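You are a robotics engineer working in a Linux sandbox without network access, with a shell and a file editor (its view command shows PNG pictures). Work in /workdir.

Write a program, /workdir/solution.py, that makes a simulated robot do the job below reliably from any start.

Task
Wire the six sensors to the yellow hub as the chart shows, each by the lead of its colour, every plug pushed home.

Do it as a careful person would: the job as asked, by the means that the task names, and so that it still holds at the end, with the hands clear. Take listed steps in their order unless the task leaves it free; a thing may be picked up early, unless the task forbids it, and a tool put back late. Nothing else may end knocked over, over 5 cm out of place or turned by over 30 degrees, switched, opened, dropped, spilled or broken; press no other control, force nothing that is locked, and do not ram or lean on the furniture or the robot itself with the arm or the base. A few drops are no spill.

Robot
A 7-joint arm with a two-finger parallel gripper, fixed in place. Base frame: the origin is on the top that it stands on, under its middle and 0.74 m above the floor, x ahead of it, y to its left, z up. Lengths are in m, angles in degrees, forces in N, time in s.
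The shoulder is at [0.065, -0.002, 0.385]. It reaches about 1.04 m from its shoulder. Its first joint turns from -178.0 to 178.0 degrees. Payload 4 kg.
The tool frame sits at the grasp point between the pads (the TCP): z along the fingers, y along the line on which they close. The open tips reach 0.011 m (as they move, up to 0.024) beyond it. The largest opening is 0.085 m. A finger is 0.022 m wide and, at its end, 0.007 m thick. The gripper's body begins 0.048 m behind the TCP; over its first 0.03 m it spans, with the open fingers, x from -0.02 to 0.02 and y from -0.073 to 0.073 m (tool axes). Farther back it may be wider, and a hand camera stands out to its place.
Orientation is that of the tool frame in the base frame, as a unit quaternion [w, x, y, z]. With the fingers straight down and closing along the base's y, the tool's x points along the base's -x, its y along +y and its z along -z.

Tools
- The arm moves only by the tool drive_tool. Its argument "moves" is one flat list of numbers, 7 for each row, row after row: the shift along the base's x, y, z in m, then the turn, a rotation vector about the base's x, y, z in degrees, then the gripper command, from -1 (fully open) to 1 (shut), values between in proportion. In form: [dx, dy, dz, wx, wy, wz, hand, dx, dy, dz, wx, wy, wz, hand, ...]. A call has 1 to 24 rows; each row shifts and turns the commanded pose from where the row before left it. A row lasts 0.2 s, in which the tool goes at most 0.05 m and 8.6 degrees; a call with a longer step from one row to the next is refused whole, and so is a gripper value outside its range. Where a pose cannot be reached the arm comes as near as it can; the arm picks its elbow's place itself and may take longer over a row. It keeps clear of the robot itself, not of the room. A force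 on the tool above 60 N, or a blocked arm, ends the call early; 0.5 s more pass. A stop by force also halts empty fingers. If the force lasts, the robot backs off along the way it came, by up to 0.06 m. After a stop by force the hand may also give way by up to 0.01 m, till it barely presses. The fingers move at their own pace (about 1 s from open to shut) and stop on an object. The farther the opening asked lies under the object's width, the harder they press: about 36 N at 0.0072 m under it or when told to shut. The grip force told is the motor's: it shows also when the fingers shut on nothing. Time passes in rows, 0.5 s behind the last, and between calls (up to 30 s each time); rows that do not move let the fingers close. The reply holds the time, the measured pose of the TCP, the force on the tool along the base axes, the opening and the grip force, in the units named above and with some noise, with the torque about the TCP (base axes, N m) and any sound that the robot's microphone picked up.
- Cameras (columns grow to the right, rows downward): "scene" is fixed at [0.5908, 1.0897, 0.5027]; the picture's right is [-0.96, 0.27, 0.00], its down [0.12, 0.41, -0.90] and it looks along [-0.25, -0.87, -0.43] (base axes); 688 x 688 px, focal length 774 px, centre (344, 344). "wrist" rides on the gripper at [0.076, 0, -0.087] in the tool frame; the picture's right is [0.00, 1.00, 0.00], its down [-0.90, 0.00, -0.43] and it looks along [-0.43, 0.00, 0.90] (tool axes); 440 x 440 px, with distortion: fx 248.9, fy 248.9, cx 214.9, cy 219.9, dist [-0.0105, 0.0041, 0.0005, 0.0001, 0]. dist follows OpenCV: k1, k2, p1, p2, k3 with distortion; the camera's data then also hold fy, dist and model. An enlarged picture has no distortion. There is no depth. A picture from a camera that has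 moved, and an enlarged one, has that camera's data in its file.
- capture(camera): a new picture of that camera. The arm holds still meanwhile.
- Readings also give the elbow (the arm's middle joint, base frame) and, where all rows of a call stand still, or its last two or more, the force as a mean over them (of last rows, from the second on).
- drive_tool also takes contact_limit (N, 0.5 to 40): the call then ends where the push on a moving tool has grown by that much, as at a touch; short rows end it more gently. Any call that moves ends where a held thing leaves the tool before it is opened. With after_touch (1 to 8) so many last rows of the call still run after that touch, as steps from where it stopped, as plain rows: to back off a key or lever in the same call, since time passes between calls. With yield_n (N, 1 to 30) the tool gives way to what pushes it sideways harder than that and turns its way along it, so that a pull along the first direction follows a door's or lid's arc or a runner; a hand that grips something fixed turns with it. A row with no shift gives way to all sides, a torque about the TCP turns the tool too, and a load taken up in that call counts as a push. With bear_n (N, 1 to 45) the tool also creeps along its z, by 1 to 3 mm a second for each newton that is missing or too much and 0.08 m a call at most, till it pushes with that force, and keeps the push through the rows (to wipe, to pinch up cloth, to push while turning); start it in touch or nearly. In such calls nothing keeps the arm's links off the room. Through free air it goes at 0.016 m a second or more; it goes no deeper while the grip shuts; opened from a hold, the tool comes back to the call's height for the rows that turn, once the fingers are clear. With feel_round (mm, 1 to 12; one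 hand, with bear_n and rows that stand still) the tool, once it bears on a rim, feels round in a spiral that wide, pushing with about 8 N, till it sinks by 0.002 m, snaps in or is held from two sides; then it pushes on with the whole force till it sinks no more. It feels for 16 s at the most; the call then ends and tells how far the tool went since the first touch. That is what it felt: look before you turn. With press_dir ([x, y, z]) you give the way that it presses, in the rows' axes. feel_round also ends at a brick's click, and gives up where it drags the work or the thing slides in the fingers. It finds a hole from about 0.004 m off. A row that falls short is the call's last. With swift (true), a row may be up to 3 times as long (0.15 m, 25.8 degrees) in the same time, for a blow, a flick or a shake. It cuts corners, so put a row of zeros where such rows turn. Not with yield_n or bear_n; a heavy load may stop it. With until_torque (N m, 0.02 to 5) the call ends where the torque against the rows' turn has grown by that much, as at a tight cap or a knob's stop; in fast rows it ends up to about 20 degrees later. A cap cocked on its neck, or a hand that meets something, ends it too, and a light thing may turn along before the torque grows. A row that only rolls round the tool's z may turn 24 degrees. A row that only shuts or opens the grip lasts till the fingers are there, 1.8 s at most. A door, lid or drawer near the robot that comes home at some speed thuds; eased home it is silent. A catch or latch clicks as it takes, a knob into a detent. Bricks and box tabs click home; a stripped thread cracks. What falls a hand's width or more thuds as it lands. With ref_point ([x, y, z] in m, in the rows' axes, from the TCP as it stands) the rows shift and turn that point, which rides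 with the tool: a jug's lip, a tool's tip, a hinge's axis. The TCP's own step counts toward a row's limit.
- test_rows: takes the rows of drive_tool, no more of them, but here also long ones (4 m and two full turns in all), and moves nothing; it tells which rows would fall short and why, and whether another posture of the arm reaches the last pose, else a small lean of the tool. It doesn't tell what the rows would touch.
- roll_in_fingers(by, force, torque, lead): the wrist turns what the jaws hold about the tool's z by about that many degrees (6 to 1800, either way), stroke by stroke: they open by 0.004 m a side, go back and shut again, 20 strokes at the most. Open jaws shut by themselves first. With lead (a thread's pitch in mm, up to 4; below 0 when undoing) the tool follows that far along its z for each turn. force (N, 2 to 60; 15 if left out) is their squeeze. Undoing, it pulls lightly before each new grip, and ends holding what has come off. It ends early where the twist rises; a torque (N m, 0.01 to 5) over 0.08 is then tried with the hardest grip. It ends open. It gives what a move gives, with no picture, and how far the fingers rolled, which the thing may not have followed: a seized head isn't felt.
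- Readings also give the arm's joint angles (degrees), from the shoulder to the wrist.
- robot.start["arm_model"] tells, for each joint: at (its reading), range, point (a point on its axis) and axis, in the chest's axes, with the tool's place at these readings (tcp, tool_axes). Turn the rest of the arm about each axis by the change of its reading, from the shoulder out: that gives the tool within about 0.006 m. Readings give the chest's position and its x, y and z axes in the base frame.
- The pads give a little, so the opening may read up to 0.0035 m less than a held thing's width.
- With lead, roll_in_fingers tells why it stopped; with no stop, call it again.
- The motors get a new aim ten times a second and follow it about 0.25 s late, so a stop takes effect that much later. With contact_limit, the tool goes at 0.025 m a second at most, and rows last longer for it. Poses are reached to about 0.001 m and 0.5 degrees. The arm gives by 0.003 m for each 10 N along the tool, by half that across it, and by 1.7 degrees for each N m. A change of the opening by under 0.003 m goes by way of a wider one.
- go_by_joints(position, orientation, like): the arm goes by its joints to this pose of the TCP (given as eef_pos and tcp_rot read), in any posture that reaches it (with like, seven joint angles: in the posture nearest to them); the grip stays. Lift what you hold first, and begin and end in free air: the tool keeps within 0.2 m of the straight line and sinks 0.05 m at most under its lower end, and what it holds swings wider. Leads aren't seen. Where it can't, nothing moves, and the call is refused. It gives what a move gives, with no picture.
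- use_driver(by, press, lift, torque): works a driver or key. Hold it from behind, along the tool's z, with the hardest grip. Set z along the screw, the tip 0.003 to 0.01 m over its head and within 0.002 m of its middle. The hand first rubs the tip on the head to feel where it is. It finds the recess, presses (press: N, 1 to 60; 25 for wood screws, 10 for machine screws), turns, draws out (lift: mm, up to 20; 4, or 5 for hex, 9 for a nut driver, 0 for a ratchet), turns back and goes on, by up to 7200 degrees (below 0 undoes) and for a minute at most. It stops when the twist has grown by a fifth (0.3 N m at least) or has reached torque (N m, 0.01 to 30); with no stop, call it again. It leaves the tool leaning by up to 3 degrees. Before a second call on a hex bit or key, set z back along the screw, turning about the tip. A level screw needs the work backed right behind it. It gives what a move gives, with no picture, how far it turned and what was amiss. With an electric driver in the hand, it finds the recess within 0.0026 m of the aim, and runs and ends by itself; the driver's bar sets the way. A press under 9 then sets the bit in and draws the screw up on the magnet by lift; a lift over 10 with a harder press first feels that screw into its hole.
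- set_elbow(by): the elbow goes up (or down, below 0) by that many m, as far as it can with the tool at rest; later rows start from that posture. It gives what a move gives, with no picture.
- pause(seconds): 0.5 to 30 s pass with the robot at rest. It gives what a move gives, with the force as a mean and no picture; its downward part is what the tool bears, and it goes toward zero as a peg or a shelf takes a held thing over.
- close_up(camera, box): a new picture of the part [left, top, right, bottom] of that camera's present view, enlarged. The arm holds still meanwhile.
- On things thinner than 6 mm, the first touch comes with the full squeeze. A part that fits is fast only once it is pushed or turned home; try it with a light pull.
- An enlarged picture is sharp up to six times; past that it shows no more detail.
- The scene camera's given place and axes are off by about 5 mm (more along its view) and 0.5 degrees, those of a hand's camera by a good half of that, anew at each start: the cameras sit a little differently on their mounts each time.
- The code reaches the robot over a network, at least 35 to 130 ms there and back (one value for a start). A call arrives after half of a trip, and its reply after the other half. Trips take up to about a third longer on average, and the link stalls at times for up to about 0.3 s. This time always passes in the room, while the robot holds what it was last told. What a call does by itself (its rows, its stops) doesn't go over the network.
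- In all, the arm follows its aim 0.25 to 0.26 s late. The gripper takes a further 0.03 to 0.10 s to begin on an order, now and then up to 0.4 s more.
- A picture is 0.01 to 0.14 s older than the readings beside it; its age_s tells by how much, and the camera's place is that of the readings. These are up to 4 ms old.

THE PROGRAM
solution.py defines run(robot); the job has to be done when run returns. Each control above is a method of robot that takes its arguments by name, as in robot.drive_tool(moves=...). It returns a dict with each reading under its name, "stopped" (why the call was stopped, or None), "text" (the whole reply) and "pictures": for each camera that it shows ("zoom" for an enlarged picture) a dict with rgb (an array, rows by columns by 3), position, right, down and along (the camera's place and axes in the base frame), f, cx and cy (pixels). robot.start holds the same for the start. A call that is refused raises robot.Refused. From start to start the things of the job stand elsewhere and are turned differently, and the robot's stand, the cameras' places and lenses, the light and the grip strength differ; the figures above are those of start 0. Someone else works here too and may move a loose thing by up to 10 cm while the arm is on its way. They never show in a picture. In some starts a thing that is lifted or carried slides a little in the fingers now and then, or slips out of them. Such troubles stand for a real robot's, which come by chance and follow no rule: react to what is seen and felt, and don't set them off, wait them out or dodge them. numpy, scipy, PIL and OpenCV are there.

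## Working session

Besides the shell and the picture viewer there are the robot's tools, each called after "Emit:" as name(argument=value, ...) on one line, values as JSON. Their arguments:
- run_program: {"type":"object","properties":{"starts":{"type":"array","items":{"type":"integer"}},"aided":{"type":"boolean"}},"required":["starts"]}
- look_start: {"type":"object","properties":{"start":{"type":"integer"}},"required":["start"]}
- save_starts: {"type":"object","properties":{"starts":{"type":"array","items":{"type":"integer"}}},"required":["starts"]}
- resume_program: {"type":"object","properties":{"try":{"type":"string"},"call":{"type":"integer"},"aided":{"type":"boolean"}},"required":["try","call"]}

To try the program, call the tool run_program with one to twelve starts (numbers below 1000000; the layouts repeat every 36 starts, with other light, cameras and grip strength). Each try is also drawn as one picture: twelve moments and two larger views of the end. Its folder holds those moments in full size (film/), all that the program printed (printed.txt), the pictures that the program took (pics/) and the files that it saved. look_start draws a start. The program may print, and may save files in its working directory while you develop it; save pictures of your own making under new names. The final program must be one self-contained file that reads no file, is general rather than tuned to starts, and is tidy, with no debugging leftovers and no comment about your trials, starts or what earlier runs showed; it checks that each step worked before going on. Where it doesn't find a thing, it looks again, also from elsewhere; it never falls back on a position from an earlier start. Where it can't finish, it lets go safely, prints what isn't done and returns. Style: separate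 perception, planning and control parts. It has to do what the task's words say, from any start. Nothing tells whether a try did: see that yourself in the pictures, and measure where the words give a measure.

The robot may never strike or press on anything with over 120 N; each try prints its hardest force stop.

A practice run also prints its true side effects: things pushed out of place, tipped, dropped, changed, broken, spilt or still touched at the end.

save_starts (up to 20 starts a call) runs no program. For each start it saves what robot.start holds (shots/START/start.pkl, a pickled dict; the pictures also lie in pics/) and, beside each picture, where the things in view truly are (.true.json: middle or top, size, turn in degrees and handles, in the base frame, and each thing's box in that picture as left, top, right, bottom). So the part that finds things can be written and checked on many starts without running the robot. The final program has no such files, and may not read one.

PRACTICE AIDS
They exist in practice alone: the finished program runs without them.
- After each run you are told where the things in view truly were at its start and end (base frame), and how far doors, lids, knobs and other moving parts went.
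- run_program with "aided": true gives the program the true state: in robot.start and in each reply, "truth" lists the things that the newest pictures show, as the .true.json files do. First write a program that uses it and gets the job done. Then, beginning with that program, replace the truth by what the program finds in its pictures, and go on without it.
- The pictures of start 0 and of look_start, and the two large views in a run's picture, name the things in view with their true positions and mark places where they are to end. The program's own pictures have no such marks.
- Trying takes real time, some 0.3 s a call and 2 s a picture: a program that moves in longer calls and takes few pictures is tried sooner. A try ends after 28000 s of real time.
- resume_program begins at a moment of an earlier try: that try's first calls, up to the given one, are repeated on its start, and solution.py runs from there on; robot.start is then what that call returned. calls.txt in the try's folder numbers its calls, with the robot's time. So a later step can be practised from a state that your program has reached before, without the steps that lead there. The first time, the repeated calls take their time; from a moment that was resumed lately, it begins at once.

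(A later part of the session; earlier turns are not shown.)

Emit:
run_program(starts=[617205,518305,34776,775409,962513,13924,422181,494032,372788,536209,875623,824102])

```text
start 617205: the program ran to its end; ended at 1191 s after 755 calls; force stops 0; side effects: none; picture: runs/021_start617205/film.png
truly, at the start (base frame, m): yellow lead middle [0.46, 0.374, 0.004]; yellow plug middle [0.663, 0.358, 0.008], turned 92.0 degrees; yellow plug middle [0.259, 0.399, 0.008], turned -159.0 degrees; green lead middle [0.497, 0.361, 0.004]; green plug middle [0.69, 0.427, 0.008], turned 93.0 degrees; green plug middle [0.3, 0.313, 0.008], turned 96.0 degrees; purple lead middle [0.558, 0.259, 0.003]; purple plug middle [0.76, 0.277, 0.008], turned 99.0 degrees; purple plug middle [0.356, 0.276, 0.008], turned 77.0 degrees; orange lead middle [0.346, 0.389, 0.003]; orange plug middle [0.546, 0.426, 0.008], turned 114.0 degrees; orange plug middle [0.145, 0.354, 0.008], turned 105.0 degrees; blue lead middle [0.488, 0.185, 0.003]; blue plug middle [0.693, 0.19, 0.008], turned 85.0 degrees; blue plug middle [0.284, 0.182, 0.008], turned 72.0 degrees; red lead middle [0.362, 0.213, 0.004]
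truly, at the end (base frame, m): yellow lead middle [0.613, 0.244, 0.028]; yellow plug middle [0.745, 0.156, 0.045], turned -91.0 degrees; yellow plug middle [0.489, 0.156, 0.045], turned 180.0 degrees; green lead middle [0.605, 0.249, 0.028]; green plug middle [0.69, 0.156, 0.045], turned 172.0 degrees; green plug middle [0.565, 0.156, 0.045], turned -172.0 degrees; purple lead middle [0.525, 0.249, 0.025]; purple plug middle [0.635, 0.156, 0.045], turned -161.0 degrees; purple plug middle [0.413, 0.156, 0.045], turned 144.0 degrees; orange lead middle [0.416, 0.251, 0.03]; orange plug middle [0.527, 0.156, 0.045], turned 114.0 degrees; orange plug middle [0.305, 0.156, 0.045], turned -62.0 degrees; blue lead middle [0.314, 0.261, 0.023]; blue plug middle [0.375, 0.156, 0.045], turned -88.0 degrees; blue plug middle [0.25, 0.156, 0.045], turned 1.0 degrees; red lead middle [0.335, 0.234, 0.024]
All twelve plugs are home.

start 518305: the program ran to its end; ended at 1214 s after 721 calls; force stops 0; side effects: none; picture: runs/021_start518305/film.png
truly, at the start (base frame, m): yellow lead middle [0.691, 0.367, 0.004]; yellow plug middle [0.896, 0.36, 0.008], turned 79.0 degrees; yellow plug middle [0.487, 0.359, 0.008], turned -172.0 degrees; green lead middle [0.551, 0.363, 0.003]; green plug middle [0.753, 0.341, 0.008], turned 67.0 degrees; green plug middle [0.346, 0.361, 0.008], turned 89.0 degrees; purple lead middle [0.703, 0.253, 0.003]; purple plug middle [0.901, 0.204, 0.008], turned 72.0 degrees; purple plug middle [0.505, 0.304, 0.008], turned 73.0 degrees; orange lead middle [0.419, 0.39, 0.003]; orange plug middle [0.623, 0.401, 0.008], turned 94.0 degrees; orange plug middle [0.215, 0.38, 0.008], turned 95.0 degrees; blue lead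 middle [0.494, 0.222, 0.003]; blue plug middle [0.698, 0.225, 0.008], turned 86.0 degrees; blue plug middle [0.289, 0.223, 0.008], turned 86.0 degrees; red lead middle [0.462, 0.327, 0.003]
truly, at the end (base frame, m): yellow lead middle [0.674, 0.282, 0.027]; yellow plug middle [0.795, 0.206, 0.045], turned -179.0 degrees; yellow plug middle [0.539, 0.206, 0.045], turned 131.0 degrees; green lead middle [0.668, 0.311, 0.025]; green plug middle [0.74, 0.206, 0.045], turned -1.0 degrees; green plug middle [0.615, 0.206, 0.045], turned 53.0 degrees; purple lead middle [0.572, 0.299, 0.021]; purple plug middle [0.685, 0.206, 0.045], turned -180.0 degrees; purple plug middle [0.463, 0.206, 0.045], turned 179.0 degrees; orange lead middle [0.467, 0.3, 0.025]; orange plug middle [0.577, 0.206, 0.045], turned -25.0 degrees; orange plug middle [0.355, 0.206, 0.045], turned 151.0 degrees; blue lead middle [0.366, 0.31, 0.022]; blue plug middle [0.425, 0.206, 0.045], turned 19.0 degrees; blue plug middle [0.3, 0.206, 0.045], turned 1.0 degrees; red lead middle [0.363, 0.287, 0.035]
All twelve plugs are home.

start 34776: the program ran to its end; ended at 1959 s after 1154 calls; force stops 1, the hardest at 70 N; side effects: none; picture: runs/021_start34776/film.png
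truly, at the start (base frame, m): yellow lead middle [0.361, 0.24, 0.003]; yellow plug middle [0.493, 0.395, 0.008], turned 139.0 degrees; yellow plug middle [0.23, 0.084, 0.008], turned 145.0 degrees; green lead middle [0.368, 0.428, 0.003]; green plug middle [0.507, 0.577, 0.008], turned 132.0 degrees; green plug middle [0.209, 0.302, 0.008], turned 112.0 degrees; purple lead middle [0.535, 0.299, 0.003]; purple plug middle [0.685, 0.437, 0.008], turned 122.0 degrees; purple plug middle [0.382, 0.162, 0.008], turned 124.0 degrees; orange lead middle [0.309, 0.326, 0.003]; orange plug middle [0.463, 0.46, 0.008], turned 128.0 degrees; orange plug middle [0.152, 0.194, 0.008], turned 127.0 degrees; blue lead middle [0.353, 0.103, 0.003]; blue plug middle [0.502, 0.242, 0.008], turned 123.0 degrees; blue plug middle [0.205, -0.039, 0.008], turned 127.0 degrees; red lead middle [0.304, 0.173, 0.004]
truly, at the end (base frame, m): yellow lead middle [0.481, 0.328, 0.026]; yellow plug middle [0.629, 0.354, 0.045], turned -10.0 degrees; yellow plug middle [0.448, 0.173, 0.045], turned -132.0 degrees; green lead middle [0.472, 0.346, 0.023]; green plug middle [0.59, 0.315, 0.045], turned -169.0 degrees; green plug middle [0.502, 0.227, 0.045], turned 63.0 degrees; purple lead middle [0.405, 0.262, 0.021]; purple plug middle [0.551, 0.276, 0.045], turned -135.0 degrees; purple plug middle [0.394, 0.119, 0.045], turned 29.0 degrees; orange lead middle [0.331, 0.191, 0.032]; orange plug middle [0.475, 0.2, 0.045], turned -34.0 degrees; orange plug middle [0.318, 0.043, 0.045], turned 48.0 degrees; blue lead middle [0.245, 0.119, 0.038]; blue plug middle [0.367, 0.092, 0.045], turned -134.0 degrees; blue plug middle [0.279, 0.004, 0.045], turned 47.0 degrees; red lead middle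 [0.268, 0.116, 0.029]
blue lead: the plug did not go into its socket; looking again
blue lead: the arm was stopped on its way; looking again
All twelve plugs are home.

start 775409: the program ran to its end; ended at 1500 s after 973 calls; force stops 0; side effects: none; picture: runs/021_start775409/film.png
truly, at the start (base frame, m): yellow lead middle [0.628, 0.314, 0.008]; yellow plug middle [0.825, 0.361, 0.008], turned 89.0 degrees; yellow plug middle [0.435, 0.251, 0.009], turned -166.0 degrees; green lead middle [0.491, 0.369, 0.005]; green plug middle [0.688, 0.318, 0.008], turned 168.0 degrees; green plug middle [0.294, 0.425, 0.008], turned 79.0 degrees; purple lead middle [0.63, 0.298, 0.003]; purple plug middle [0.83, 0.259, 0.008], turned 78.0 degrees; purple plug middle [0.43, 0.34, 0.008], turned 77.0 degrees; orange lead middle [0.421, 0.505, 0.003]; orange plug middle [0.625, 0.522, 0.008], turned 90.0 degrees; orange plug middle [0.217, 0.492, 0.008], turned 91.0 degrees; blue lead middle [0.35, 0.298, 0.003]; blue plug middle [0.554, 0.282, 0.008], turned -72.0 degrees; blue plug middle [0.146, 0.316, 0.008], turned 87.0 degrees; red lead middle [0.454, 0.385, 0.003]
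truly, at the end (base frame, m): yellow lead middle [0.617, 0.342, 0.025]; yellow plug middle [0.745, 0.256, 0.045], turned -1.0 degrees; yellow plug middle [0.489, 0.256, 0.045], turned 137.0 degrees; green lead middle [0.646, 0.347, 0.026]; green plug middle [0.69, 0.256, 0.045], turned -167.0 degrees; green plug middle [0.565, 0.256, 0.045], turned -105.0 degrees; purple lead middle [0.522, 0.349, 0.024]; purple plug middle [0.635, 0.256, 0.045], turned -41.0 degrees; purple plug middle [0.413, 0.256, 0.045], turned -171.0 degrees; orange lead middle [0.416, 0.35, 0.026]; orange plug middle [0.527, 0.256, 0.044], turned -75.0 degrees; orange plug middle [0.305, 0.256, 0.045], turned 14.0 degrees; blue lead middle [0.264, 0.335, 0.033]; blue plug middle [0.375, 0.256, 0.045], turned 180.0 degrees; blue plug middle [0.249, 0.256, 0.045], turned 43.0 degrees; red lead middle [0.321, 0.337, 0.02]
blue lead: the fingers do not hold what they should; looking again
All twelve plugs are home.

start 962513: the program ran to its end; ended at 1079 s after 659 calls; force stops 0; side effects: none; picture: runs/021_start962513/film.png
truly, at the start (base frame, m): yellow lead middle [0.269, -0.47, 0.003]; yellow plug middle [0.305, -0.671, 0.008], turned -1.0 degrees; yellow plug middle [0.24, -0.267, 0.008], turned -6.0 degrees; green lead middle [0.382, -0.562, 0.003]; green plug middle [0.368, -0.766, 0.008], turned -7.0 degrees; green plug middle [0.399, -0.358, 0.008], turned -10.0 degrees; purple lead middle [0.211, -0.472, 0.004]; purple plug middle [0.253, -0.673, 0.008], turned 6.0 degrees; purple plug middle [0.169, -0.272, 0.008], turned 101.0 degrees; orange lead middle [0.376, -0.421, 0.004]; orange plug middle [0.414, -0.622, 0.008], turned 34.0 degrees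; orange plug middle [0.363, -0.218, 0.008], turned -8.0 degrees; blue lead middle [0.191, -0.388, 0.003]; blue plug middle [0.203, -0.593, 0.008], turned 1.0 degrees; blue plug middle [0.182, -0.184, 0.008], turned 3.0 degrees; red lead middle [0.261, -0.383, 0.004]
truly, at the end (base frame, m): yellow lead middle [0.242, -0.617, 0.029]; yellow plug middle [0.156, -0.745, 0.045], turned -89.0 degrees; yellow plug middle [0.156, -0.489, 0.045], turned 109.0 degrees; green lead middle [0.262, -0.628, 0.025]; green plug middle [0.156, -0.69, 0.045], turned -86.0 degrees; green plug middle [0.156, -0.565, 0.045], turned -65.0 degrees; purple lead middle [0.244, -0.522, 0.025]; purple plug middle [0.156, -0.635, 0.045], turned -171.0 degrees; purple plug middle [0.156, -0.413, 0.045], turned 78.0 degrees; orange lead middle [0.251, -0.416, 0.029]; orange plug middle [0.156, -0.527, 0.045], turned -106.0 degrees; orange plug middle [0.156, -0.305, 0.045], turned 5.0 degrees; blue lead middle [0.245, -0.343, 0.022]; blue plug middle [0.156, -0.375, 0.045], turned -11.0 degrees; blue plug middle [0.156, -0.25, 0.045], turned -89.0 degrees; red lead middle [0.243, -0.323, 0.028]
All twelve plugs are home.

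start 13924: the program ran to its end; ended at 1211 s after 768 calls; force stops 0; side effects: none; picture: runs/021_start13924/film.png
truly, at the start (base frame, m): yellow lead middle [0.571, 0.423, 0.003]; yellow plug middle [0.775, 0.437, 0.008], turned 90.0 degrees; yellow plug middle [0.367, 0.412, 0.008], turned 90.0 degrees; green lead middle [0.562, 0.497, 0.003]; green plug middle [0.766, 0.481, 0.008], turned 82.0 degrees; green plug middle [0.359, 0.517, 0.008], turned 81.0 degrees; purple lead middle [0.522, 0.355, 0.003]; purple plug middle [0.725, 0.376, 0.008], turned 92.0 degrees; purple plug middle [0.318, 0.337, 0.008], turned 92.0 degrees; orange lead middle [0.471, 0.474, 0.003]; orange plug middle [0.675, 0.463, 0.008], turned 83.0 degrees; orange plug middle [0.267, 0.488, 0.008], turned 83.0 degrees; blue lead middle [0.469, 0.294, 0.003]; blue plug middle [0.673, 0.31, 0.008], turned 98.0 degrees; blue plug middle [0.265, 0.281, 0.008], turned 96.0 degrees; red lead middle [0.391, 0.292, 0.005]
truly, at the end (base frame, m): yellow lead middle [0.665, 0.343, 0.028]; yellow plug middle [0.795, 0.256, 0.045], turned -177.0 degrees; yellow plug middle [0.539, 0.256, 0.045], turned 155.0 degrees; green lead middle [0.668, 0.36, 0.025]; green plug middle [0.74, 0.256, 0.045], turned -180.0 degrees; green plug middle [0.615, 0.256, 0.045], turned -169.0 degrees; purple lead middle [0.569, 0.348, 0.022]; purple plug middle [0.685, 0.256, 0.045], turned -44.0 degrees; purple plug middle [0.463, 0.256, 0.045], turned 22.0 degrees; orange lead middle [0.466, 0.349, 0.024]; orange plug middle [0.577, 0.256, 0.045], turned -178.0 degrees; orange plug middle [0.355, 0.256, 0.045], turned 27.0 degrees; blue lead middle [0.397, 0.342, 0.024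]; blue plug middle [0.425, 0.256, 0.045], turned 60.0 degrees; blue plug middle [0.3, 0.256, 0.045], turned 180.0 degrees; red lead middle [0.373, 0.342, 0.023]
All twelve plugs are home.

start 422181: the program ran to its end; ended at 1153 s after 724 calls; force stops 0; side effects: none; picture: runs/021_start422181/film.png
truly, at the start (base frame, m): yellow lead middle [0.683, 0.192, 0.003]; yellow plug middle [0.885, 0.221, 0.008], turned 94.0 degrees; yellow plug middle [0.48, 0.166, 0.008], turned 94.0 degrees; green lead middle [0.601, 0.34, 0.003]; green plug middle [0.801, 0.306, 0.008], turned 85.0 degrees; green plug middle [0.403, 0.389, 0.008], turned 72.0 degrees; purple lead middle [0.539, 0.24, 0.003]; purple plug middle [0.744, 0.23, 0.008], turned 83.0 degrees; purple plug middle [0.335, 0.252, 0.008], turned 83.0 degrees; orange lead middle [0.399, 0.351, 0.004]; orange plug middle [0.603, 0.367, 0.008], turned -173.0 degrees; orange plug middle [0.195, 0.353, 0.008], turned 28.0 degrees; blue lead middle [0.385, 0.193, 0.003]; blue plug middle [0.588, 0.216, 0.008], turned 92.0 degrees; blue plug middle [0.182, 0.172, 0.008], turned 92.0 degrees; red lead middle [0.494, 0.344, 0.004]
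truly, at the end (base frame, m): yellow lead middle [0.658, 0.239, 0.025]; yellow plug middle [0.795, 0.156, 0.045], turned -180.0 degrees; yellow plug middle [0.539, 0.156, 0.045], turned 57.0 degrees; green lead middle [0.677, 0.261, 0.023]; green plug middle [0.74, 0.156, 0.045], turned 5.0 degrees; green plug middle [0.615, 0.156, 0.045], turned 9.0 degrees; purple lead middle [0.562, 0.247, 0.023]; purple plug middle [0.685, 0.156, 0.045], turned 180.0 degrees; purple plug middle [0.463, 0.156, 0.045], turned -4.0 degrees; orange lead middle [0.466, 0.251, 0.027]; orange plug middle [0.577, 0.156, 0.045], turned 115.0 degrees; orange plug middle [0.355, 0.156, 0.045], turned 31.0 degrees; blue lead middle [0.393, 0.248, 0.024]; blue plug middle [0.425, 0.156, 0.045], turned -18.0 degrees; blue plug middle [0.3, 0.156, 0.045], turned 1.0 degrees; red lead middle [0.372, 0.244, 0.032]
All twelve plugs are home.

start 494032: the program ran to its end; ended at 897 s after 581 calls; force stops 0; side effects: none; picture: runs/021_start494032/film.png
truly, at the start (base frame, m): yellow lead middle [0.529, 0.335, 0.003]; yellow plug middle [0.733, 0.345, 0.008], turned 89.0 degrees; yellow plug middle [0.325, 0.328, 0.008], turned 89.0 degrees; green lead middle [0.471, 0.434, 0.003]; green plug middle [0.676, 0.435, 0.008], turned 86.0 degrees; green plug middle [0.267, 0.437, 0.008], turned 86.0 degrees; purple lead middle [0.516, 0.212, 0.003]; purple plug middle [0.72, 0.227, 0.008], turned 90.0 degrees; purple plug middle [0.312, 0.199, 0.008], turned 90.0 degrees; orange lead middle [0.374, 0.369, 0.003]; orange plug middle [0.579, 0.369, 0.008], turned 86.0 degrees; orange plug middle [0.17, 0.37, 0.008], turned 86.0 degrees; blue lead middle [0.361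, 0.177, 0.003]; blue plug middle [0.565, 0.192, 0.008], turned 89.0 degrees; blue plug middle [0.156, 0.165, 0.008], turned 90.0 degrees; red lead middle [0.435, 0.296, 0.003]
truly, at the end (base frame, m): yellow lead middle [0.617, 0.242, 0.027]; yellow plug middle [0.745, 0.156, 0.045], turned -16.0 degrees; yellow plug middle [0.489, 0.156, 0.045], turned -145.0 degrees; green lead middle [0.627, 0.261, 0.023]; green plug middle [0.69, 0.156, 0.045], turned -19.0 degrees; green plug middle [0.565, 0.156, 0.045], turned -93.0 degrees; purple lead middle [0.521, 0.248, 0.021]; purple plug middle [0.635, 0.156, 0.045], turned -120.0 degrees; purple plug middle [0.413, 0.156, 0.045], turned 4.0 degrees; orange lead middle [0.415, 0.251, 0.028]; orange plug middle [0.527, 0.156, 0.045], turned -84.0 degrees; orange plug middle [0.305, 0.156, 0.045], turned 105.0 degrees; blue lead middle [0.343, 0.243, 0.024]; blue plug middle [0.375, 0.156, 0.045], turned 10.0 degrees; blue plug middle [0.25, 0.156, 0.045], turned 180.0 degrees; red lead middle [0.323, 0.242, 0.028]
All twelve plugs are home.

start 372788: the program ran to its end; ended at 1133 s after 723 calls; force stops 0; side effects: none; picture: runs/021_start372788/film.png
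truly, at the start (base frame, m): yellow lead middle [0.623, 0.42, 0.003]; yellow plug middle [0.827, 0.409, 0.008], turned 83.0 degrees; yellow plug middle [0.419, 0.433, 0.008], turned 83.0 degrees; green lead middle [0.62, 0.498, 0.003]; green plug middle [0.824, 0.478, 0.008], turned 81.0 degrees; green plug middle [0.417, 0.521, 0.008], turned 80.0 degrees; purple lead middle [0.662, 0.269, 0.006]; purple plug middle [0.864, 0.253, 0.008], turned -92.0 degrees; purple plug middle [0.471, 0.334, 0.008], turned 64.0 degrees; orange lead middle [0.375, 0.482, 0.003]; orange plug middle [0.579, 0.468, 0.008], turned 82.0 degrees; orange plug middle [0.171, 0.499, 0.008], turned 82.0 degrees; blue lead middle [0.476, 0.269, 0.003]; blue plug middle [0.68, 0.272, 0.008], turned 84.0 degrees; blue plug middle [0.271, 0.271, 0.008], turned 92.0 degrees; red lead middle [0.41, 0.327, 0.003]
truly, at the end (base frame, m): yellow lead middle [0.617, 0.343, 0.029]; yellow plug middle [0.745, 0.256, 0.045], turned 1.0 degrees; yellow plug middle [0.489, 0.256, 0.045], turned 7.0 degrees; green lead middle [0.621, 0.362, 0.027]; green plug middle [0.69, 0.256, 0.045], turned 7.0 degrees; green plug middle [0.565, 0.256, 0.045], turned -169.0 degrees; purple lead middle [0.522, 0.349, 0.026]; purple plug middle [0.635, 0.256, 0.045], turned 88.0 degrees; purple plug middle [0.413, 0.256, 0.045], turned -1.0 degrees; orange lead middle [0.415, 0.352, 0.03]; orange plug middle [0.527, 0.256, 0.045], turned -180.0 degrees; orange plug middle [0.305, 0.256, 0.045], turned 180.0 degrees; blue lead middle [0.323, 0.357, 0.02]; blue plug middle [0.375, 0.256, 0.045], turned -180.0 degrees; blue plug middle [0.25, 0.256, 0.045], turned 179.0 degrees; red lead middle [0.323, 0.343,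 0.029]
All twelve plugs are home.

start 536209: the program ran to its end; ended at 1137 s after 705 calls; force stops 0; side effects: none; picture: runs/021_start536209/film.png
truly, at the start (base frame, m): yellow lead middle [0.602, 0.423, 0.006]; yellow plug middle [0.806, 0.421, 0.008], turned 90.0 degrees; yellow plug middle [0.398, 0.419, 0.008], turned -89.0 degrees; green lead middle [0.528, 0.437, 0.005]; green plug middle [0.726, 0.393, 0.008], turned -98.0 degrees; green plug middle [0.338, 0.51, 0.008], turned 71.0 degrees; purple lead middle [0.638, 0.37, 0.003]; purple plug middle [0.841, 0.39, 0.008], turned 93.0 degrees; purple plug middle [0.434, 0.351, 0.008], turned 93.0 degrees; orange lead middle [0.53, 0.453, 0.003]; orange plug middle [0.732, 0.45, 0.008], turned 86.0 degrees; orange plug middle [0.326, 0.441, 0.008], turned 90.0 degrees; blue lead middle [0.386, 0.292, 0.003]; blue plug middle [0.591, 0.288, 0.008], turned 84.0 degrees; blue plug middle [0.182, 0.299, 0.008], turned 84.0 degrees; red lead middle [0.448, 0.405, 0.003]
truly, at the end (base frame, m): yellow lead middle [0.674, 0.322, 0.035]; yellow plug middle [0.795, 0.256, 0.045], turned 0.0 degrees; yellow plug middle [0.539, 0.256, 0.045], turned -175.0 degrees; green lead middle [0.644, 0.347, 0.026]; green plug middle [0.74, 0.256, 0.045], turned 0.0 degrees; green plug middle [0.615, 0.256, 0.045], turned 98.0 degrees; purple lead middle [0.574, 0.349, 0.02]; purple plug middle [0.685, 0.256, 0.045], turned -179.0 degrees; purple plug middle [0.463, 0.256, 0.045], turned 73.0 degrees; orange lead middle [0.476, 0.348, 0.029]; orange plug middle [0.577, 0.256, 0.045], turned 159.0 degrees; orange plug middle [0.355, 0.256, 0.045], turned 134.0 degrees; blue lead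 middle [0.36, 0.36, 0.022]; blue plug middle [0.425, 0.256, 0.045], turned 179.0 degrees; blue plug middle [0.3, 0.256, 0.045], turned 6.0 degrees; red lead middle [0.373, 0.343, 0.032]
All twelve plugs are home.

start 875623: the program ran to its end; ended at 1148 s after 707 calls; force stops 0; side effects: none; picture: runs/021_start875623/film.png
truly, at the start (base frame, m): yellow lead middle [0.546, 0.376, 0.003]; yellow plug middle [0.75, 0.362, 0.008], turned 82.0 degrees; yellow plug middle [0.342, 0.392, 0.008], turned 82.0 degrees; green lead middle [0.595, 0.461, 0.003]; green plug middle [0.799, 0.452, 0.008], turned 84.0 degrees; green plug middle [0.391, 0.472, 0.008], turned 83.0 degrees; purple lead middle [0.482, 0.248, 0.004]; purple plug middle [0.685, 0.267, 0.008], turned 78.0 degrees; purple plug middle [0.282, 0.207, 0.008], turned -164.0 degrees; orange lead middle [0.46, 0.422, 0.003]; orange plug middle [0.664, 0.414, 0.008], turned 84.0 degrees; orange plug middle [0.255, 0.433, 0.008], turned 84.0 degrees; blue lead middle [0.368, 0.242, 0.004]; blue plug middle [0.568, 0.275, 0.008], turned 107.0 degrees; blue plug middle [0.166, 0.237, 0.008], turned -99.0 degrees; red lead middle [0.407, 0.354, 0.003]
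truly, at the end (base frame, m): yellow lead middle [0.617, 0.292, 0.025]; yellow plug middle [0.745, 0.206, 0.045], turned -4.0 degrees; yellow plug middle [0.489, 0.206, 0.045], turned 167.0 degrees; green lead middle [0.611, 0.306, 0.023]; green plug middle [0.69, 0.206, 0.045], turned -87.0 degrees; green plug middle [0.565, 0.206, 0.045], turned 47.0 degrees; purple lead middle [0.506, 0.286, 0.023]; purple plug middle [0.635, 0.206, 0.045], turned -98.0 degrees; purple plug middle [0.413, 0.206, 0.045], turned 180.0 degrees; orange lead middle [0.415, 0.301, 0.029]; orange plug middle [0.527, 0.206, 0.045], turned 178.0 degrees; orange plug middle [0.305, 0.206, 0.045], turned 3.0 degrees; blue lead middle [0.335, 0.297, 0.025]; blue plug middle [0.375, 0.206, 0.045], turned 5.0 degrees; blue plug middle [0.25, 0.206, 0.045], turned 1.0 degrees; red lead middle [0.322, 0.294, 0.029]
All twelve plugs are home.

start 824102: the program ran to its end; ended at 960 s after 598 calls; force stops 0; side effects: none; picture: runs/021_start824102/film.png
truly, at the start (base frame, m): yellow lead middle [0.489, 0.341, 0.003]; yellow plug middle [0.692, 0.356, 0.008], turned 90.0 degrees; yellow plug middle [0.284, 0.329, 0.008], turned 90.0 degrees; green lead middle [0.563, 0.31, 0.003]; green plug middle [0.768, 0.313, 0.008], turned 87.0 degrees; green plug middle [0.359, 0.31, 0.008], turned 87.0 degrees; purple lead middle [0.519, 0.216, 0.003]; purple plug middle [0.721, 0.189, 0.008], turned 78.0 degrees; purple plug middle [0.316, 0.245, 0.008], turned 79.0 degrees; orange lead middle [0.348, 0.384, 0.003]; orange plug middle [0.548, 0.426, 0.008], turned 98.0 degrees; orange plug middle [0.147, 0.345, 0.008], turned 98.0 degrees; blue lead middle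 [0.435, 0.199, 0.004]; blue plug middle [0.638, 0.177, 0.008], turned 76.0 degrees; blue plug middle [0.231, 0.215, 0.008], turned 143.0 degrees; red lead middle [0.334, 0.212, 0.003]
truly, at the end (base frame, m): yellow lead middle [0.617, 0.242, 0.027]; yellow plug middle [0.745, 0.156, 0.045], turned -3.0 degrees; yellow plug middle [0.489, 0.156, 0.045], turned 111.0 degrees; green lead middle [0.628, 0.262, 0.025]; green plug middle [0.69, 0.156, 0.045], turned -79.0 degrees; green plug middle [0.565, 0.156, 0.045], turned -98.0 degrees; purple lead middle [0.516, 0.247, 0.024]; purple plug middle [0.635, 0.156, 0.045], turned 3.0 degrees; purple plug middle [0.413, 0.156, 0.045], turned -67.0 degrees; orange lead middle [0.415, 0.252, 0.033]; orange plug middle [0.527, 0.156, 0.045], turned -11.0 degrees; orange plug middle [0.305, 0.156, 0.045], turned -89.0 degrees; blue lead middle [0.345, 0.248, 0.031]; blue plug middle [0.375, 0.156, 0.045], turned -179.0 degrees; blue plug middle [0.25, 0.156, 0.045], turned 1.0 degrees; red lead middle [0.325, 0.241, 0.021]
All twelve plugs are home.
```

View /workdir/runs/021_start34776/film.png

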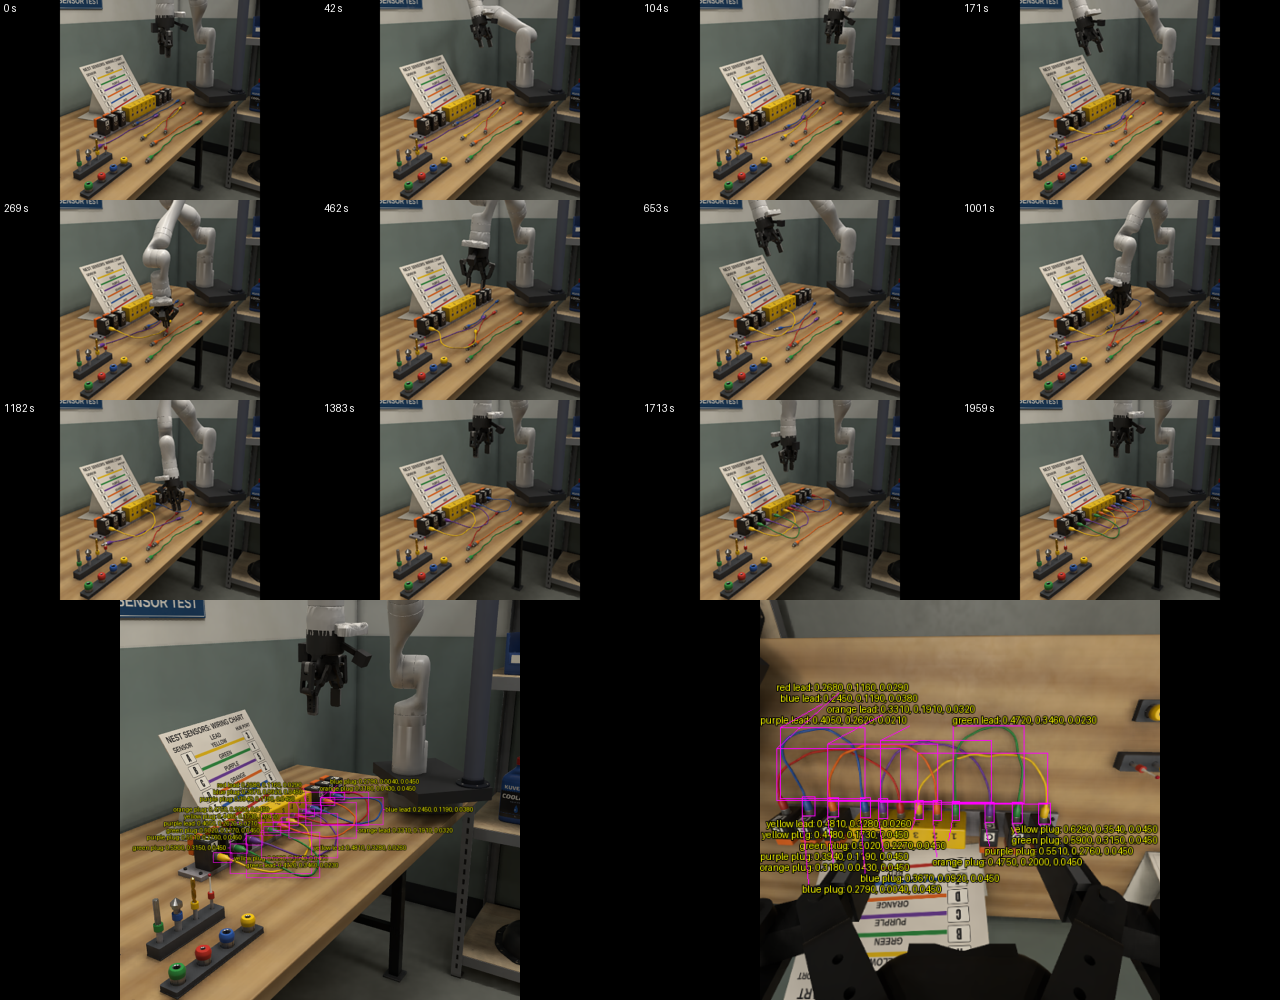

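```bash
cd /workdir; ls runs/021_start34776 | head; ls runs/021_start34776/film; ls runs/021_start34776/pics | wc -l; ls runs/021_start34776/pics | tail -8; cat runs/021_start34776/printed.txt; head -5 runs/021_start34776/calls.txt; grep -n -i "force\b\|stopp" runs/021_start34776/calls.txt | head -20
```

```text
calls.txt
film
film.png
pics
printed.txt
solution.py
00_0s.png
01_42s.png
02_104s.png
03_171s.png
04_269s.png
05_462s.png
06_653s.png
07_1001s.png
08_1182s.png
09_1383s.png
10_1713s.png
11_1959s.png
944
978_zoom.json
978_zoom.png
980_zoom.json
980_zoom.png
982_zoom.json
982_zoom.png
992_zoom.json
992_zoom.png
blue lead: the plug did not go into its socket; looking again
blue lead: the arm was stopped on its way; looking again
All twelve plugs are home.
1 1.0 s drive_tool
2 5.0 s go_by_joints
3 5.1 s capture
4 8.1 s drive_tool
5 8.2 s capture
```

```bash
cd /workdir; awk '{print $4}' runs/021_start34776/calls.txt | sort | uniq -c; awk 'NF>4' runs/021_start34776/calls.txt | head -20; ls runs/021_start34776/pics | sed 's/.*_//' | sort | uniq -c; cat runs/021_start34776/pics/992_zoom.json; grep -n "the arm was stopped on its way\|did not go into its socket" solution.py
```

```text
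     10 capture
    460 close_up
    642 drive_tool
      1 go_by_joints
     41 set_elbow
      1 scene.json
      1 scene.png
     11 wrist.json
     11 wrist.png
    460 zoom.json
    460 zoom.png
{"position": [0.1941, 0.0804, 0.1382], "right": [0.6239, 0.6233, -0.4715], "down": [0.7815, -0.4968, 0.3774], "along": [0.001, -0.604, -0.797], "f": 840.7, "cx": 206.2, "cy": 60.5, "age_s": 0.049}1487:            raise Mishap("the arm was stopped on its way")
1759:        raise Mishap("the plug did not go into its socket")
```

```bash
cd /workdir; grep -n "^class \|^def \|^    def " solution.py | sed -n '1,400p' | awk -F: '$1>1180' | cut -c1-140
```

```text
1187:def swing_between(start, end):
1197:class Step:
1211:def connect_step(bench, plug, socket, in_socket=False):
1227:def loop_cost(bench, lead):
1247:def cover_cost(bench, lead, end):
1255:def trailing_cost(bench, lead, end, socket):
1267:def connect_steps(bench, lead):
1279:def handles(lead, end):
1293:def dragged(chain, shifts):
1306:def shift_options(lead, end, distance, spot, way):
1325:def slack_cost(bench, lead, end, distance, spot, shifts):
1340:def shift_steps(bench, lead, end):
1372:def rake_steps(bench, lead, end):
1394:def lead_cost(bench, lead):
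1403:def repeat_cost(step, tried):
1414:def lead_steps(bench, lead, tried):
1427:def plan_steps(bench, unsure, tried):
1442:def grip_command(opening):
1446:class Arm:
1449:    def __init__(self, robot):
1458:    def note(self, reply):
1467:    def go(self, *poses, step=0.045, angle=8.0, rest=0, **options):
1484:    def reach(self, *poses, **options):
1489:    def set_opening(self, opening):
1493:    def settle(self, pose, tolerance=0.0006, tries=5):
1503:    def swing_to(self, pose):
1515:    def raise_elbow(self):
1520:    def look(self):
1523:    def look_at(self, points):
1535:def rail_guesses(arm):
1544:def measure_rail(arm):
1562:def learn_wiring(arm, rail, gains):
1589:class Job:
1592:    def __init__(self, arm):
1605:    def undone(self):
1609:    def work(self):
1631:    def survey(self, variant):
1646:    def inspect(self):
1661:    def sight_of(self, point, reach):
1665:    def look_closely(self, grip):
1677:    def refind(self, plug, sights):
1683:    def take(self, grip):
1697:    def check_hold(self, grip):
1702:    def connect(self, step):
1714:    def reseat(self, step):
1723:    def carry(self, step):
1732:    def measure_hold(self, hold):
1739:    def insert(self, step, hold):
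1761:    def press(self, home, snaps):
1769:    def let_go_in_socket(self):
1775:    def shift(self, step):
1785:    def rake(self, step):
1799:    def withdraw(self):
1812:    def put_back(self):
1820:    def shake_off(self, swing):
1831:def run(robot):
```

```bash
cd /workdir; sed -n 1440,1800p solution.py
```

```text
# Control: the arm
# ---------------------------------------------------------------------------
def grip_command(opening):
    return float(np.clip(1 - 2 * opening / FULL_OPENING, -1, 1))


class Arm:
    """Moves the tool, and keeps the commanded pose (`aim`) beside the measured one (`pose`)."""

    def __init__(self, robot):
        self.robot = robot
        self.lens = robot.start["pictures"]["wrist"]
        self.camera_error = np.zeros(6)
        self.opening = FULL_OPENING
        self.snaps = self.pops = 0
        self.note(robot.start)
        self.aim = self.pose

    def note(self, reply):
        w, x, y, z = reply["tcp_rot"]
        self.pose = Pose.of(reply["eef_pos"], Rotation.from_quat([x, y, z, w]).as_matrix())
        self.force = np.array(reply.get("mean force", reply["force"]), float)
        self.width = reply["width"]
        self.joints = reply["joint angles"]
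        self.snaps += "snap" in str(reply.get("heard"))
        self.pops += "pop" in str(reply.get("heard"))

    def go(self, *poses, step=0.045, angle=8.0, rest=0, **options):
        """Moves through the poses and rests for so many rows; returns False if a stop cut it short."""
        rows, last, command = [], self.aim, grip_command(self.opening)
        for goal in poses:
            for pose in poses_between(last, goal, step, angle):
                rows.append([*map(float, np.concatenate(change_between(last, pose))), command])
                last = pose
        rows += [[0.0] * 6 + [command]] * rest
        for first in range(0, len(rows), 24):
            reply = self.robot.drive_tool(moves=sum(rows[first:first + 24], []), **options)
            self.note(reply)
            if reply["stopped"]:
                self.aim = self.pose
                return False
        self.aim = last
        return True

    def reach(self, *poses, **options):
        """Like `go`, for moves that nothing should stop."""
        if not self.go(*poses, **options):
            raise Mishap("the arm was stopped on its way")

    def set_opening(self, opening):
        self.opening = opening
        self.go(self.aim)

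    def settle(self, pose, tolerance=0.0006, tries=5):
        """Nudges the tool until it is measured at the pose, or meets something."""
        for _ in range(tries):
            shift, spin = change_between(self.pose, pose)
            if np.linalg.norm(shift) < tolerance and np.linalg.norm(spin) < 0.8:
                break
            if not self.go(Pose.of(self.aim.position + 0.8 * shift, turn(0.8 * spin) @ self.aim.axes), contact_limit=6):
                break
        self.aim = self.pose

    def swing_to(self, pose):
        """Goes by the joints into the posture with the elbow up and the last joint free to turn."""
        x, y, z, w = Rotation.from_matrix(pose.axes).as_quat()
        like = [bearing(pose.position - SHOULDER), 25, 0, 70, 0, 85, wrist_turn(pose)]
        try:
            self.note(self.robot.go_by_joints(position=[float(value) for value in pose.position],
                                              orientation=[float(value) for value in (w, x, y, z)],
                                              like=[float(value) for value in like]))
            self.aim = self.pose
        except self.robot.Refused:
            self.go(pose)

    def raise_elbow(self):
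        """Brings the elbow back over the arm if it has drifted to one side."""
        if abs(self.joints[2]) > 25:
            self.note(self.robot.set_elbow(by=0.3))

    def look(self):
        return View(self.robot.capture(camera="wrist")["pictures"]["wrist"], self.camera_error)

    def look_at(self, points):
        """An enlarged view of the points from the hand camera."""
        axes = self.pose.axes
        right, down, along = (axes @ CAMERA_AXES).T
        place = dict(position=self.pose.position + axes @ CAMERA_AT, right=right, down=down, along=along)
        box = View({**self.lens, **place}, self.camera_error).box_round(points)
        return View(self.robot.close_up(camera="wrist", box=box)["pictures"]["zoom"], self.camera_error)


# ---------------------------------------------------------------------------
# Control: getting to know the bench
# ---------------------------------------------------------------------------
def rail_guesses(arm):
    """Rough poses of the rail: from the scene camera first, then from the hand camera all round the robot."""
    yield find_rail(View(arm.robot.start["pictures"]["scene"]))
    yield find_rail(View(arm.robot.capture(camera="scene")["pictures"]["scene"]))
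    for pose in search_poses():
        arm.swing_to(pose)
        yield find_rail(arm.look())


def measure_rail(arm):
    """Finds the rail, and calibrates the hand camera on its sockets."""
    arm.go(within_reach(arm.aim.at_height(0.42)))
    for rail in filter(None, rail_guesses(arm)):
        arm.swing_to(survey_poses(rail)[0])
        rail = find_rail(arm.look()) or rail
        pictures = []
        for pose in socket_looks(rail):
            arm.go(pose, rest=5)
            pictures.append(arm.look().picture)
        rail, error, sound = calibrate(pictures, rail)
        arm.go(survey_poses(rail)[0], rest=1)
        if sound:
            arm.camera_error = error
            return rail
    raise Trouble("the hub was not found")


def learn_wiring(arm, rail, gains):
    """Reads the chart from several poses, until two readings agree."""
    readings = []
    for pose in chart_looks(rail):
        arm.go(pose, rest=1)
        reading = read_chart(arm.look(), gains)
        if reading in readings:
            return reading
        readings += [reading] if reading else []
    if len(readings) != 1:
        raise Trouble("the chart could not be read")
    return readings[0]


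# ---------------------------------------------------------------------------
# Control: the job
# ---------------------------------------------------------------------------
CLEAR_Z, LOOK_GAP, LEAVING_OPENING = 0.26, 0.020, 0.045
# The push at which a move among the leads ends; a plug needs 10 N to be pulled out.
GENTLE = 6.0
# Where to try next, sideways and up, when the tip meets the socket's face instead of its hole.
SEARCH_OFFSETS = ((0, 0), (0, 0.0028), (0, -0.0028), (0.0022, 0), (-0.0022, 0), (0, 0.0055), (0, -0.0055))
# A tight cable can hold a latched plug this far out, however often it is pushed.
LATCH_PLAY = 0.002
MOST_STEPS = 90


class Job:
    """Surveys the bench, does the best step, and goes on so until every plug is home."""

    def __init__(self, arm):
        self.arm = arm
        self.rail = measure_rail(arm)
        self.gains = white_balance(arm.look(), self.rail)
        self.wiring = learn_wiring(arm, self.rail, self.gains)
        self.colour_at = {socket: colour for colour, sockets in self.wiring.items() for socket in sockets}
        self.bench = None
        self.filled = set()     # the sockets that hold their plugs
        self.unsure = set()     # those of them whose plugs may not be home
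        self.pushed_again = []  # the sockets whose plugs have had another full push
        self.tried = []         # the steps since a plug last went home
        self.picked_at = None

    def undone(self):
        return [f"{colour} lead to {'sensor' if socket in SENSORS else 'hub port'} {socket}"
                for socket, colour in self.colour_at.items() if socket not in self.filled - self.unsure]

    def work(self):
        actions = {"connect": self.connect, "reseat": self.reseat, "shift": self.shift, "rake": self.rake}
        idle = 0
        for _ in range(MOST_STEPS):
            self.survey(idle)
            if not self.undone():
                self.inspect()
                if not self.undone():
                    return
            steps = plan_steps(self.bench, self.unsure, self.tried)
            idle = 0 if steps else idle + 1
            if idle > 3:
                raise Trouble("no way was found to get hold of the remaining plugs")
            if steps:
                self.tried.append(steps[0])
                try:
                    actions[steps[0].kind](steps[0])
                except (Mishap, self.arm.robot.Refused) as mishap:
                    print(f"{steps[0].plug.colour} lead: {mishap}; looking again")
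                self.withdraw()
        raise Trouble("too many steps have failed")

    def survey(self, variant):
        """Looks at the whole bench from above, and finds the leads."""
        arm, rail, stations = self.arm, self.rail, []
        arm.opening, arm.aim = FULL_OPENING, arm.pose
        for pose in survey_poses(rail, variant):
            arm.go(pose, rest=1)
            arm.raise_elbow()
            stations.append([self.sight_of(rail.to_base([u, 0.155, 0.0]), 0.17) for u in (-0.3, 0.0, 0.3)])
        if arm.pops:
            self.filled, self.pushed_again, arm.pops = set(), [], 0
        leads = [find_lead(stations, colour, rail, sockets, self.filled) for colour, sockets in self.wiring.items()]
        self.bench = Bench(rail, self.wiring, leads)
        self.filled = {socket for _, socket in self.bench.plugs if socket}
        self.unsure &= self.filled

    def inspect(self):
        """Looks closely at every socket, to see that its plug is there and in as deep as the others."""
        readings = {socket: [] for socket in SOCKET_U}
        for sockets, variant in product(("DEF", "456", "123", "ABC"), (0, 1)):
            self.arm.go(inspection_pose(self.rail, sockets, variant), rest=3)
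            for socket in sockets:
                sight = self.sight_of(self.rail.socket(socket) + 0.02 * self.rail.outward, 0.035)
                short = inspect_socket(self.colour_at[socket], self.rail, socket, sight)
                readings[socket] += [] if short is None else [short]
        shorts = {socket: np.mean(found) for socket, found in readings.items() if found}
        self.filled = set(shorts)
        self.unsure = {socket for socket in standing_out(shorts)
                       if shorts[socket] > LATCH_PLAY or self.pushed_again.count(socket) < 2}
        self.arm.go(survey_poses(self.rail)[2])

    def sight_of(self, point, reach):
        corners = point + box_corners(((-reach, reach), (-reach, reach), (0.0, 0.0))) @ self.rail.axes.T
        return Sight(self.arm.look_at(corners), self.gains)

    def look_closely(self, grip):
        """Brings the hand over the grip, and returns two sights of the spot taken on the way."""
        arm, above = self.arm, grip.pose.drawn_back(0.05)
        high = above.moved(0.07 * UP)
        beside = [within_reach(high.moved(side * 0.05 * grip.pose.axes[:, 1])) for side in (1, -1)]
        aside = max(beside, key=lambda pose: self.bench.hand_gap(pose, grip.opening))
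        arm.opening = grip.opening
        arm.reach(within_reach(aside.moved(0.06 * UP)), aside, rest=1)
        sights = [self.sight_of(grip.spot, 0.045)]
        arm.reach(within_reach(high), within_reach(above, *WRIST_RANGE), step=0.02, rest=1)
        return sights + [self.sight_of(grip.spot, 0.04)]

    def refind(self, plug, sights):
        found = fit_plug(plug, sights, [0.004, 0.004, 0.004, 0.2, 0.15])
        if not found.seen or np.linalg.norm(found.middle - plug.middle) > 0.012:
            raise Mishap("the plug is not where it was seen")
        return found

    def take(self, grip):
        """Comes down on the spot and shuts the fingers on the lead."""
        arm = self.arm
        arm.opening = grip.opening
        arm.reach(grip.pose.drawn_back(0.025), contact_limit=2 * GENTLE)
        arm.settle(grip.pose.drawn_back(0.025), tolerance=0.001, tries=3)
        if arm.go(grip.pose.drawn_back(0.001), step=0.005, contact_limit=GENTLE):
            arm.settle(grip.pose, tries=3)
        if (grip.pose.position - arm.pose.position) @ grip.pose.axes[:, 2] > 0.4 * grip.radius + 0.001:
            raise Mishap("something is under the fingers")
        self.picked_at = arm.pose
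        arm.set_opening(0.0)
        self.check_hold(grip)

    def check_hold(self, grip):
        least = 0.0136 if grip.radius == PLUG_RADIUS else 0.0014
        if not least < self.arm.width < 2 * grip.radius + 0.003:
            raise Mishap("the fingers do not hold what they should")

    def connect(self, step):
        """Grips the plug, carries it to its socket and pushes it home."""
        arm = self.arm
        plug = self.refind(step.plug, self.look_closely(step.grip))
        step = connect_step(self.bench, plug, step.socket)
        if not step:
            raise Mishap("there is no room to grip the plug")
        self.take(step.grip)
        hold = centred(step.plug.in_tool(arm.pose))
        self.carry(step)
        self.insert(step, hold)

    def reseat(self, step):
        """Gives a plug that is in its socket a full push."""
        self.look_closely(step.grip)
        self.take(step.grip)
        self.press(self.arm.pose, self.arm.snaps)
        self.let_go_in_socket()
        self.unsure.discard(step.socket)
        self.pushed_again.append(step.socket)

    def carry(self, step):
        """Brings the gripped plug over the other leads, to just in front of its socket."""
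        arm = self.arm
        before = step.goal.moved(self.rail.outward * (HOME_DEPTH + LOOK_GAP))
        lifted = arm.aim.drawn_back(0.03)
        if not arm.go(lifted, *carry_poses(lifted, before), before, step=0.02, contact_limit=GENTLE):
            self.check_hold(step.grip)
            raise Mishap("the lead is caught")

    def measure_hold(self, hold):
        """Where the plug now lies in the fingers."""
        pose = self.arm.pose
        expected = hold.in_base(pose)
        view = self.arm.look_at(expected.back(np.array([-0.016, PLUG_LENGTH + 0.016])))
        return held_plug(expected, view, -pose.axes[:, 2]).in_tool(pose)

    def insert(self, step, hold):
        """Feels for the socket's hole with the tip, and pushes the plug in until it snaps."""
        arm, outward = self.arm, self.rail.outward
        for sideways, up in SEARCH_OFFSETS:
            self.check_hold(step.grip)
            hold = self.measure_hold(hold)
            home = socket_pose(self.bench, hold, step.socket, step.goal.roll).moved(self.rail.axes @ [sideways, 0, up])
            before = home.moved(outward * (HOME_DEPTH + 0.004))
            arm.reach(before, step=0.005, contact_limit=2 * GENTLE)
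            arm.settle(before)
            snaps = arm.snaps
            arm.go(home, step=0.004, rest=2)
            if (arm.pose.position - home.position) @ outward < 0.008:
                self.press(home, snaps)
            if arm.snaps > snaps:
                self.let_go_in_socket()
                self.filled.add(step.socket)
                self.tried = []
                return
            arm.reach(home.moved(outward * (HOME_DEPTH + LOOK_GAP)), step=0.008, rest=1)
        raise Mishap("the plug did not go into its socket")

    def press(self, home, snaps):
        """Pushes the plug on, by aiming ever farther beyond home, until it snaps or the force is ample."""
        arm, outward = self.arm, self.rail.outward
        for beyond in (0.013, 0.019, 0.025, 0.031):
            if arm.snaps > snaps or arm.force @ outward > 26:
                break
            arm.go(home.moved(-beyond * outward), step=0.003, rest=2)

    def let_go_in_socket(self):
        """Takes the push off, and opens the fingers."""
        arm, outward = self.arm, self.rail.outward
        arm.go(arm.aim.moved(outward * ((arm.pose.position - arm.aim.position) @ outward)), step=0.008)
        arm.set_opening(RELEASE_OPENING)

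    def shift(self, step):
        """Lifts the lead by a plug or by its cable, and lays it down elsewhere."""
        arm, grip = self.arm, step.grip
        offset = spot_offset(step.plug.colour, grip, self.look_closely(grip))
        self.take(replace(grip, pose=grip.pose.moved(offset)))
        if not arm.go(arm.aim.drawn_back(0.02), step.goal.moved(0.02 * UP), step=0.012, contact_limit=0.7 * GENTLE):
            arm.go(arm.aim.moved(0.2 * (self.picked_at.position - arm.aim.position) * [1, 1, 0]))
        arm.go(arm.aim.at_height(step.goal.position[2]), step=0.005, contact_limit=0.5 * GENTLE)
        arm.set_opening(grip.opening)

    def rake(self, step):
        """Sets the shut fingers down on the lead, or behind it, and draws it over the bench."""
        arm, grip = self.arm, step.grip
        offset = spot_offset(step.plug.colour, grip, self.look_closely(replace(grip, opening=RELEASE_OPENING)))
        pose = grip.pose.moved(offset) if self.bench.fits(grip.pose.moved(offset), 0.0) else grip.pose
        arm.set_opening(0.0)
        arm.reach(pose.drawn_back(0.015), contact_limit=GENTLE)
        arm.settle(pose.drawn_back(0.015), tries=3)
        floor = pose.at_height(FINGER_REACH * -pose.axes[2, 2] + 0.0005)
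        touched = not arm.go(floor, step=0.003, contact_limit=4)
        options = dict(bear_n=6) if touched else dict(contact_limit=GENTLE)
        arm.go(arm.aim.moved(step.goal.position - grip.pose.position), step=0.006, **options)
        arm.aim = arm.pose

    def withdraw(self):
        """Lays down what the fingers may still hold, and lifts the hand clear."""
```

```bash
cd /workdir; python3 - <<'E'
import json,glob,os,re
R='runs/021_start34776'
calls=[l.split() for l in open(R+'/calls.txt')]
t={int(c[0]):(float(c[1]),c[3]) for c in calls}
fs=sorted(glob.glob(R+'/pics/*.json'),key=lambda f:int(os.path.basename(f).split('_')[0]))
prev=None;groups=[]
for f in fs:
    n=int(os.path.basename(f).split('_')[0]); j=json.load(open(f))
    if j['position'][2]<0.2: print(n,t.get(n),j['position'],round(j['f']))
E
```

```text
9 (14.7, 'capture') [0.3846, 0.2984, 0.1795] 249
11 (17.7, 'capture') [0.3147, 0.283, 0.1704] 249
14 (25.9, 'drive_tool') [0.3157, 0.2282, 0.1801] 249
53 (95.4, 'close_up') [0.4166, 0.2625, 0.1629] 896
86 (146.7, 'drive_tool') [0.5366, 0.4438, 0.1606] 854
98 (171.1, 'drive_tool') [0.6531, 0.3261, 0.1493] 749
134 (233.5, 'drive_tool') [0.5209, 0.3761, 0.1601] 770
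170 (294.8, 'close_up') [0.5086, 0.5266, 0.1359] 738
207 (375.7, 'close_up') [0.4877, 0.4401, 0.1588] 875
240 (436.5, 'drive_tool') [0.5411, 0.5185, 0.1617] 803
274 (494.8, 'drive_tool') [0.559, 0.5934, 0.1612] 798
310 (546.1, 'close_up') [0.4866, 0.426, 0.1585] 696
318 (567.0, 'drive_tool') [0.3659, 0.2547, 0.1517] 847
353 (626.2, 'drive_tool') [0.4001, 0.259, 0.1651] 828
389 (693.8, 'drive_tool') [0.5115, 0.3344, 0.1628] 875
422 (754.4, 'drive_tool') [0.3348, 0.1772, 0.1504] 780
455 (796.4, 'drive_tool') [0.2854, 0.1796, 0.1661] 738
463 (806.6, 'drive_tool') [0.1975, 0.1276, 0.1125] 1215
469 (813.8, 'drive_tool') [0.1809, 0.1315, 0.0925] 1478
480 (828.5, 'drive_tool') [0.1818, 0.13, 0.0952] 1478
489 (856.7, 'close_up') [0.1813, 0.1302, 0.0887] 1478
496 (861.7, 'drive_tool') [0.1826, 0.1305, 0.0919] 1478
504 (878.0, 'drive_tool') [0.1817, 0.1283, 0.0906] 1478
516 (899.5, 'drive_tool') [0.1813, 0.1308, 0.0965] 1478
552 (954.7, 'drive_tool') [0.2782, 0.1812, 0.1596] 749
562 (976.4, 'drive_tool') [0.2173, 0.1059, 0.1457] 834
592 (1031.2, 'drive_tool') [0.5114, 0.3, 0.1625] 770
626 (1081.8, 'drive_tool') [0.4454, 0.309, 0.1608] 868
686 (1179.0, 'drive_tool') [0.2814, 0.1867, 0.1645] 868
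697 (1198.1, 'close_up') [0.2781, 0.1785, 0.1441] 904
728 (1258.7, 'set_elbow') [0.3674, 0.2725, 0.1607] 786
760 (1315.7, 'drive_tool') [0.3593, 0.2669, 0.1621] 753
769 (1322.0, 'close_up') [0.312, 0.2009, 0.1493] 841
800 (1378.2, 'close_up') [0.5992, 0.4055, 0.1622] 792
834 (1444.2, 'drive_tool') [0.4548, 0.3242, 0.1596] 705
841 (1452.1, 'set_elbow') [0.4702, 0.3591, 0.1486] 841
870 (1503.5, 'drive_tool') [0.2857, 0.3448, 0.1593] 781
880 (1522.0, 'close_up') [0.4192, 0.3092, 0.1496] 847
911 (1577.7, 'set_elbow') [0.5213, 0.6023, 0.1827] 835
919 (1582.9, 'drive_tool') [0.5883, 0.3171, 0.1737] 696
949 (1646.7, 'set_elbow') [0.3474, 0.2414, 0.1623] 882
982 (1695.8, 'drive_tool') [0.3462, 0.3068, 0.163] 875
992 (1719.0, 'set_elbow') [0.1941, 0.0804, 0.1382] 841
1026 (1774.2, 'drive_tool') [0.3967, 0.3438, 0.1619] 904
1035 (1793.3, 'close_up') [0.4473, 0.1205, 0.1546] 759
1071 (1853.0, 'close_up') [0.501, 0.5142, 0.1601] 854
1080 (1859.2, 'close_up') [0.5005, 0.1722, 0.1501] 749
1112 (1922.6, 'close_up') [0.3692, 0.2658, 0.1631] 683
1143 (1950.1, 'close_up') [0.2533, 0.3308, 0.159] 798
1153 (1956.5, 'close_up') [0.2443, 0.135, 0.1499] 841
```

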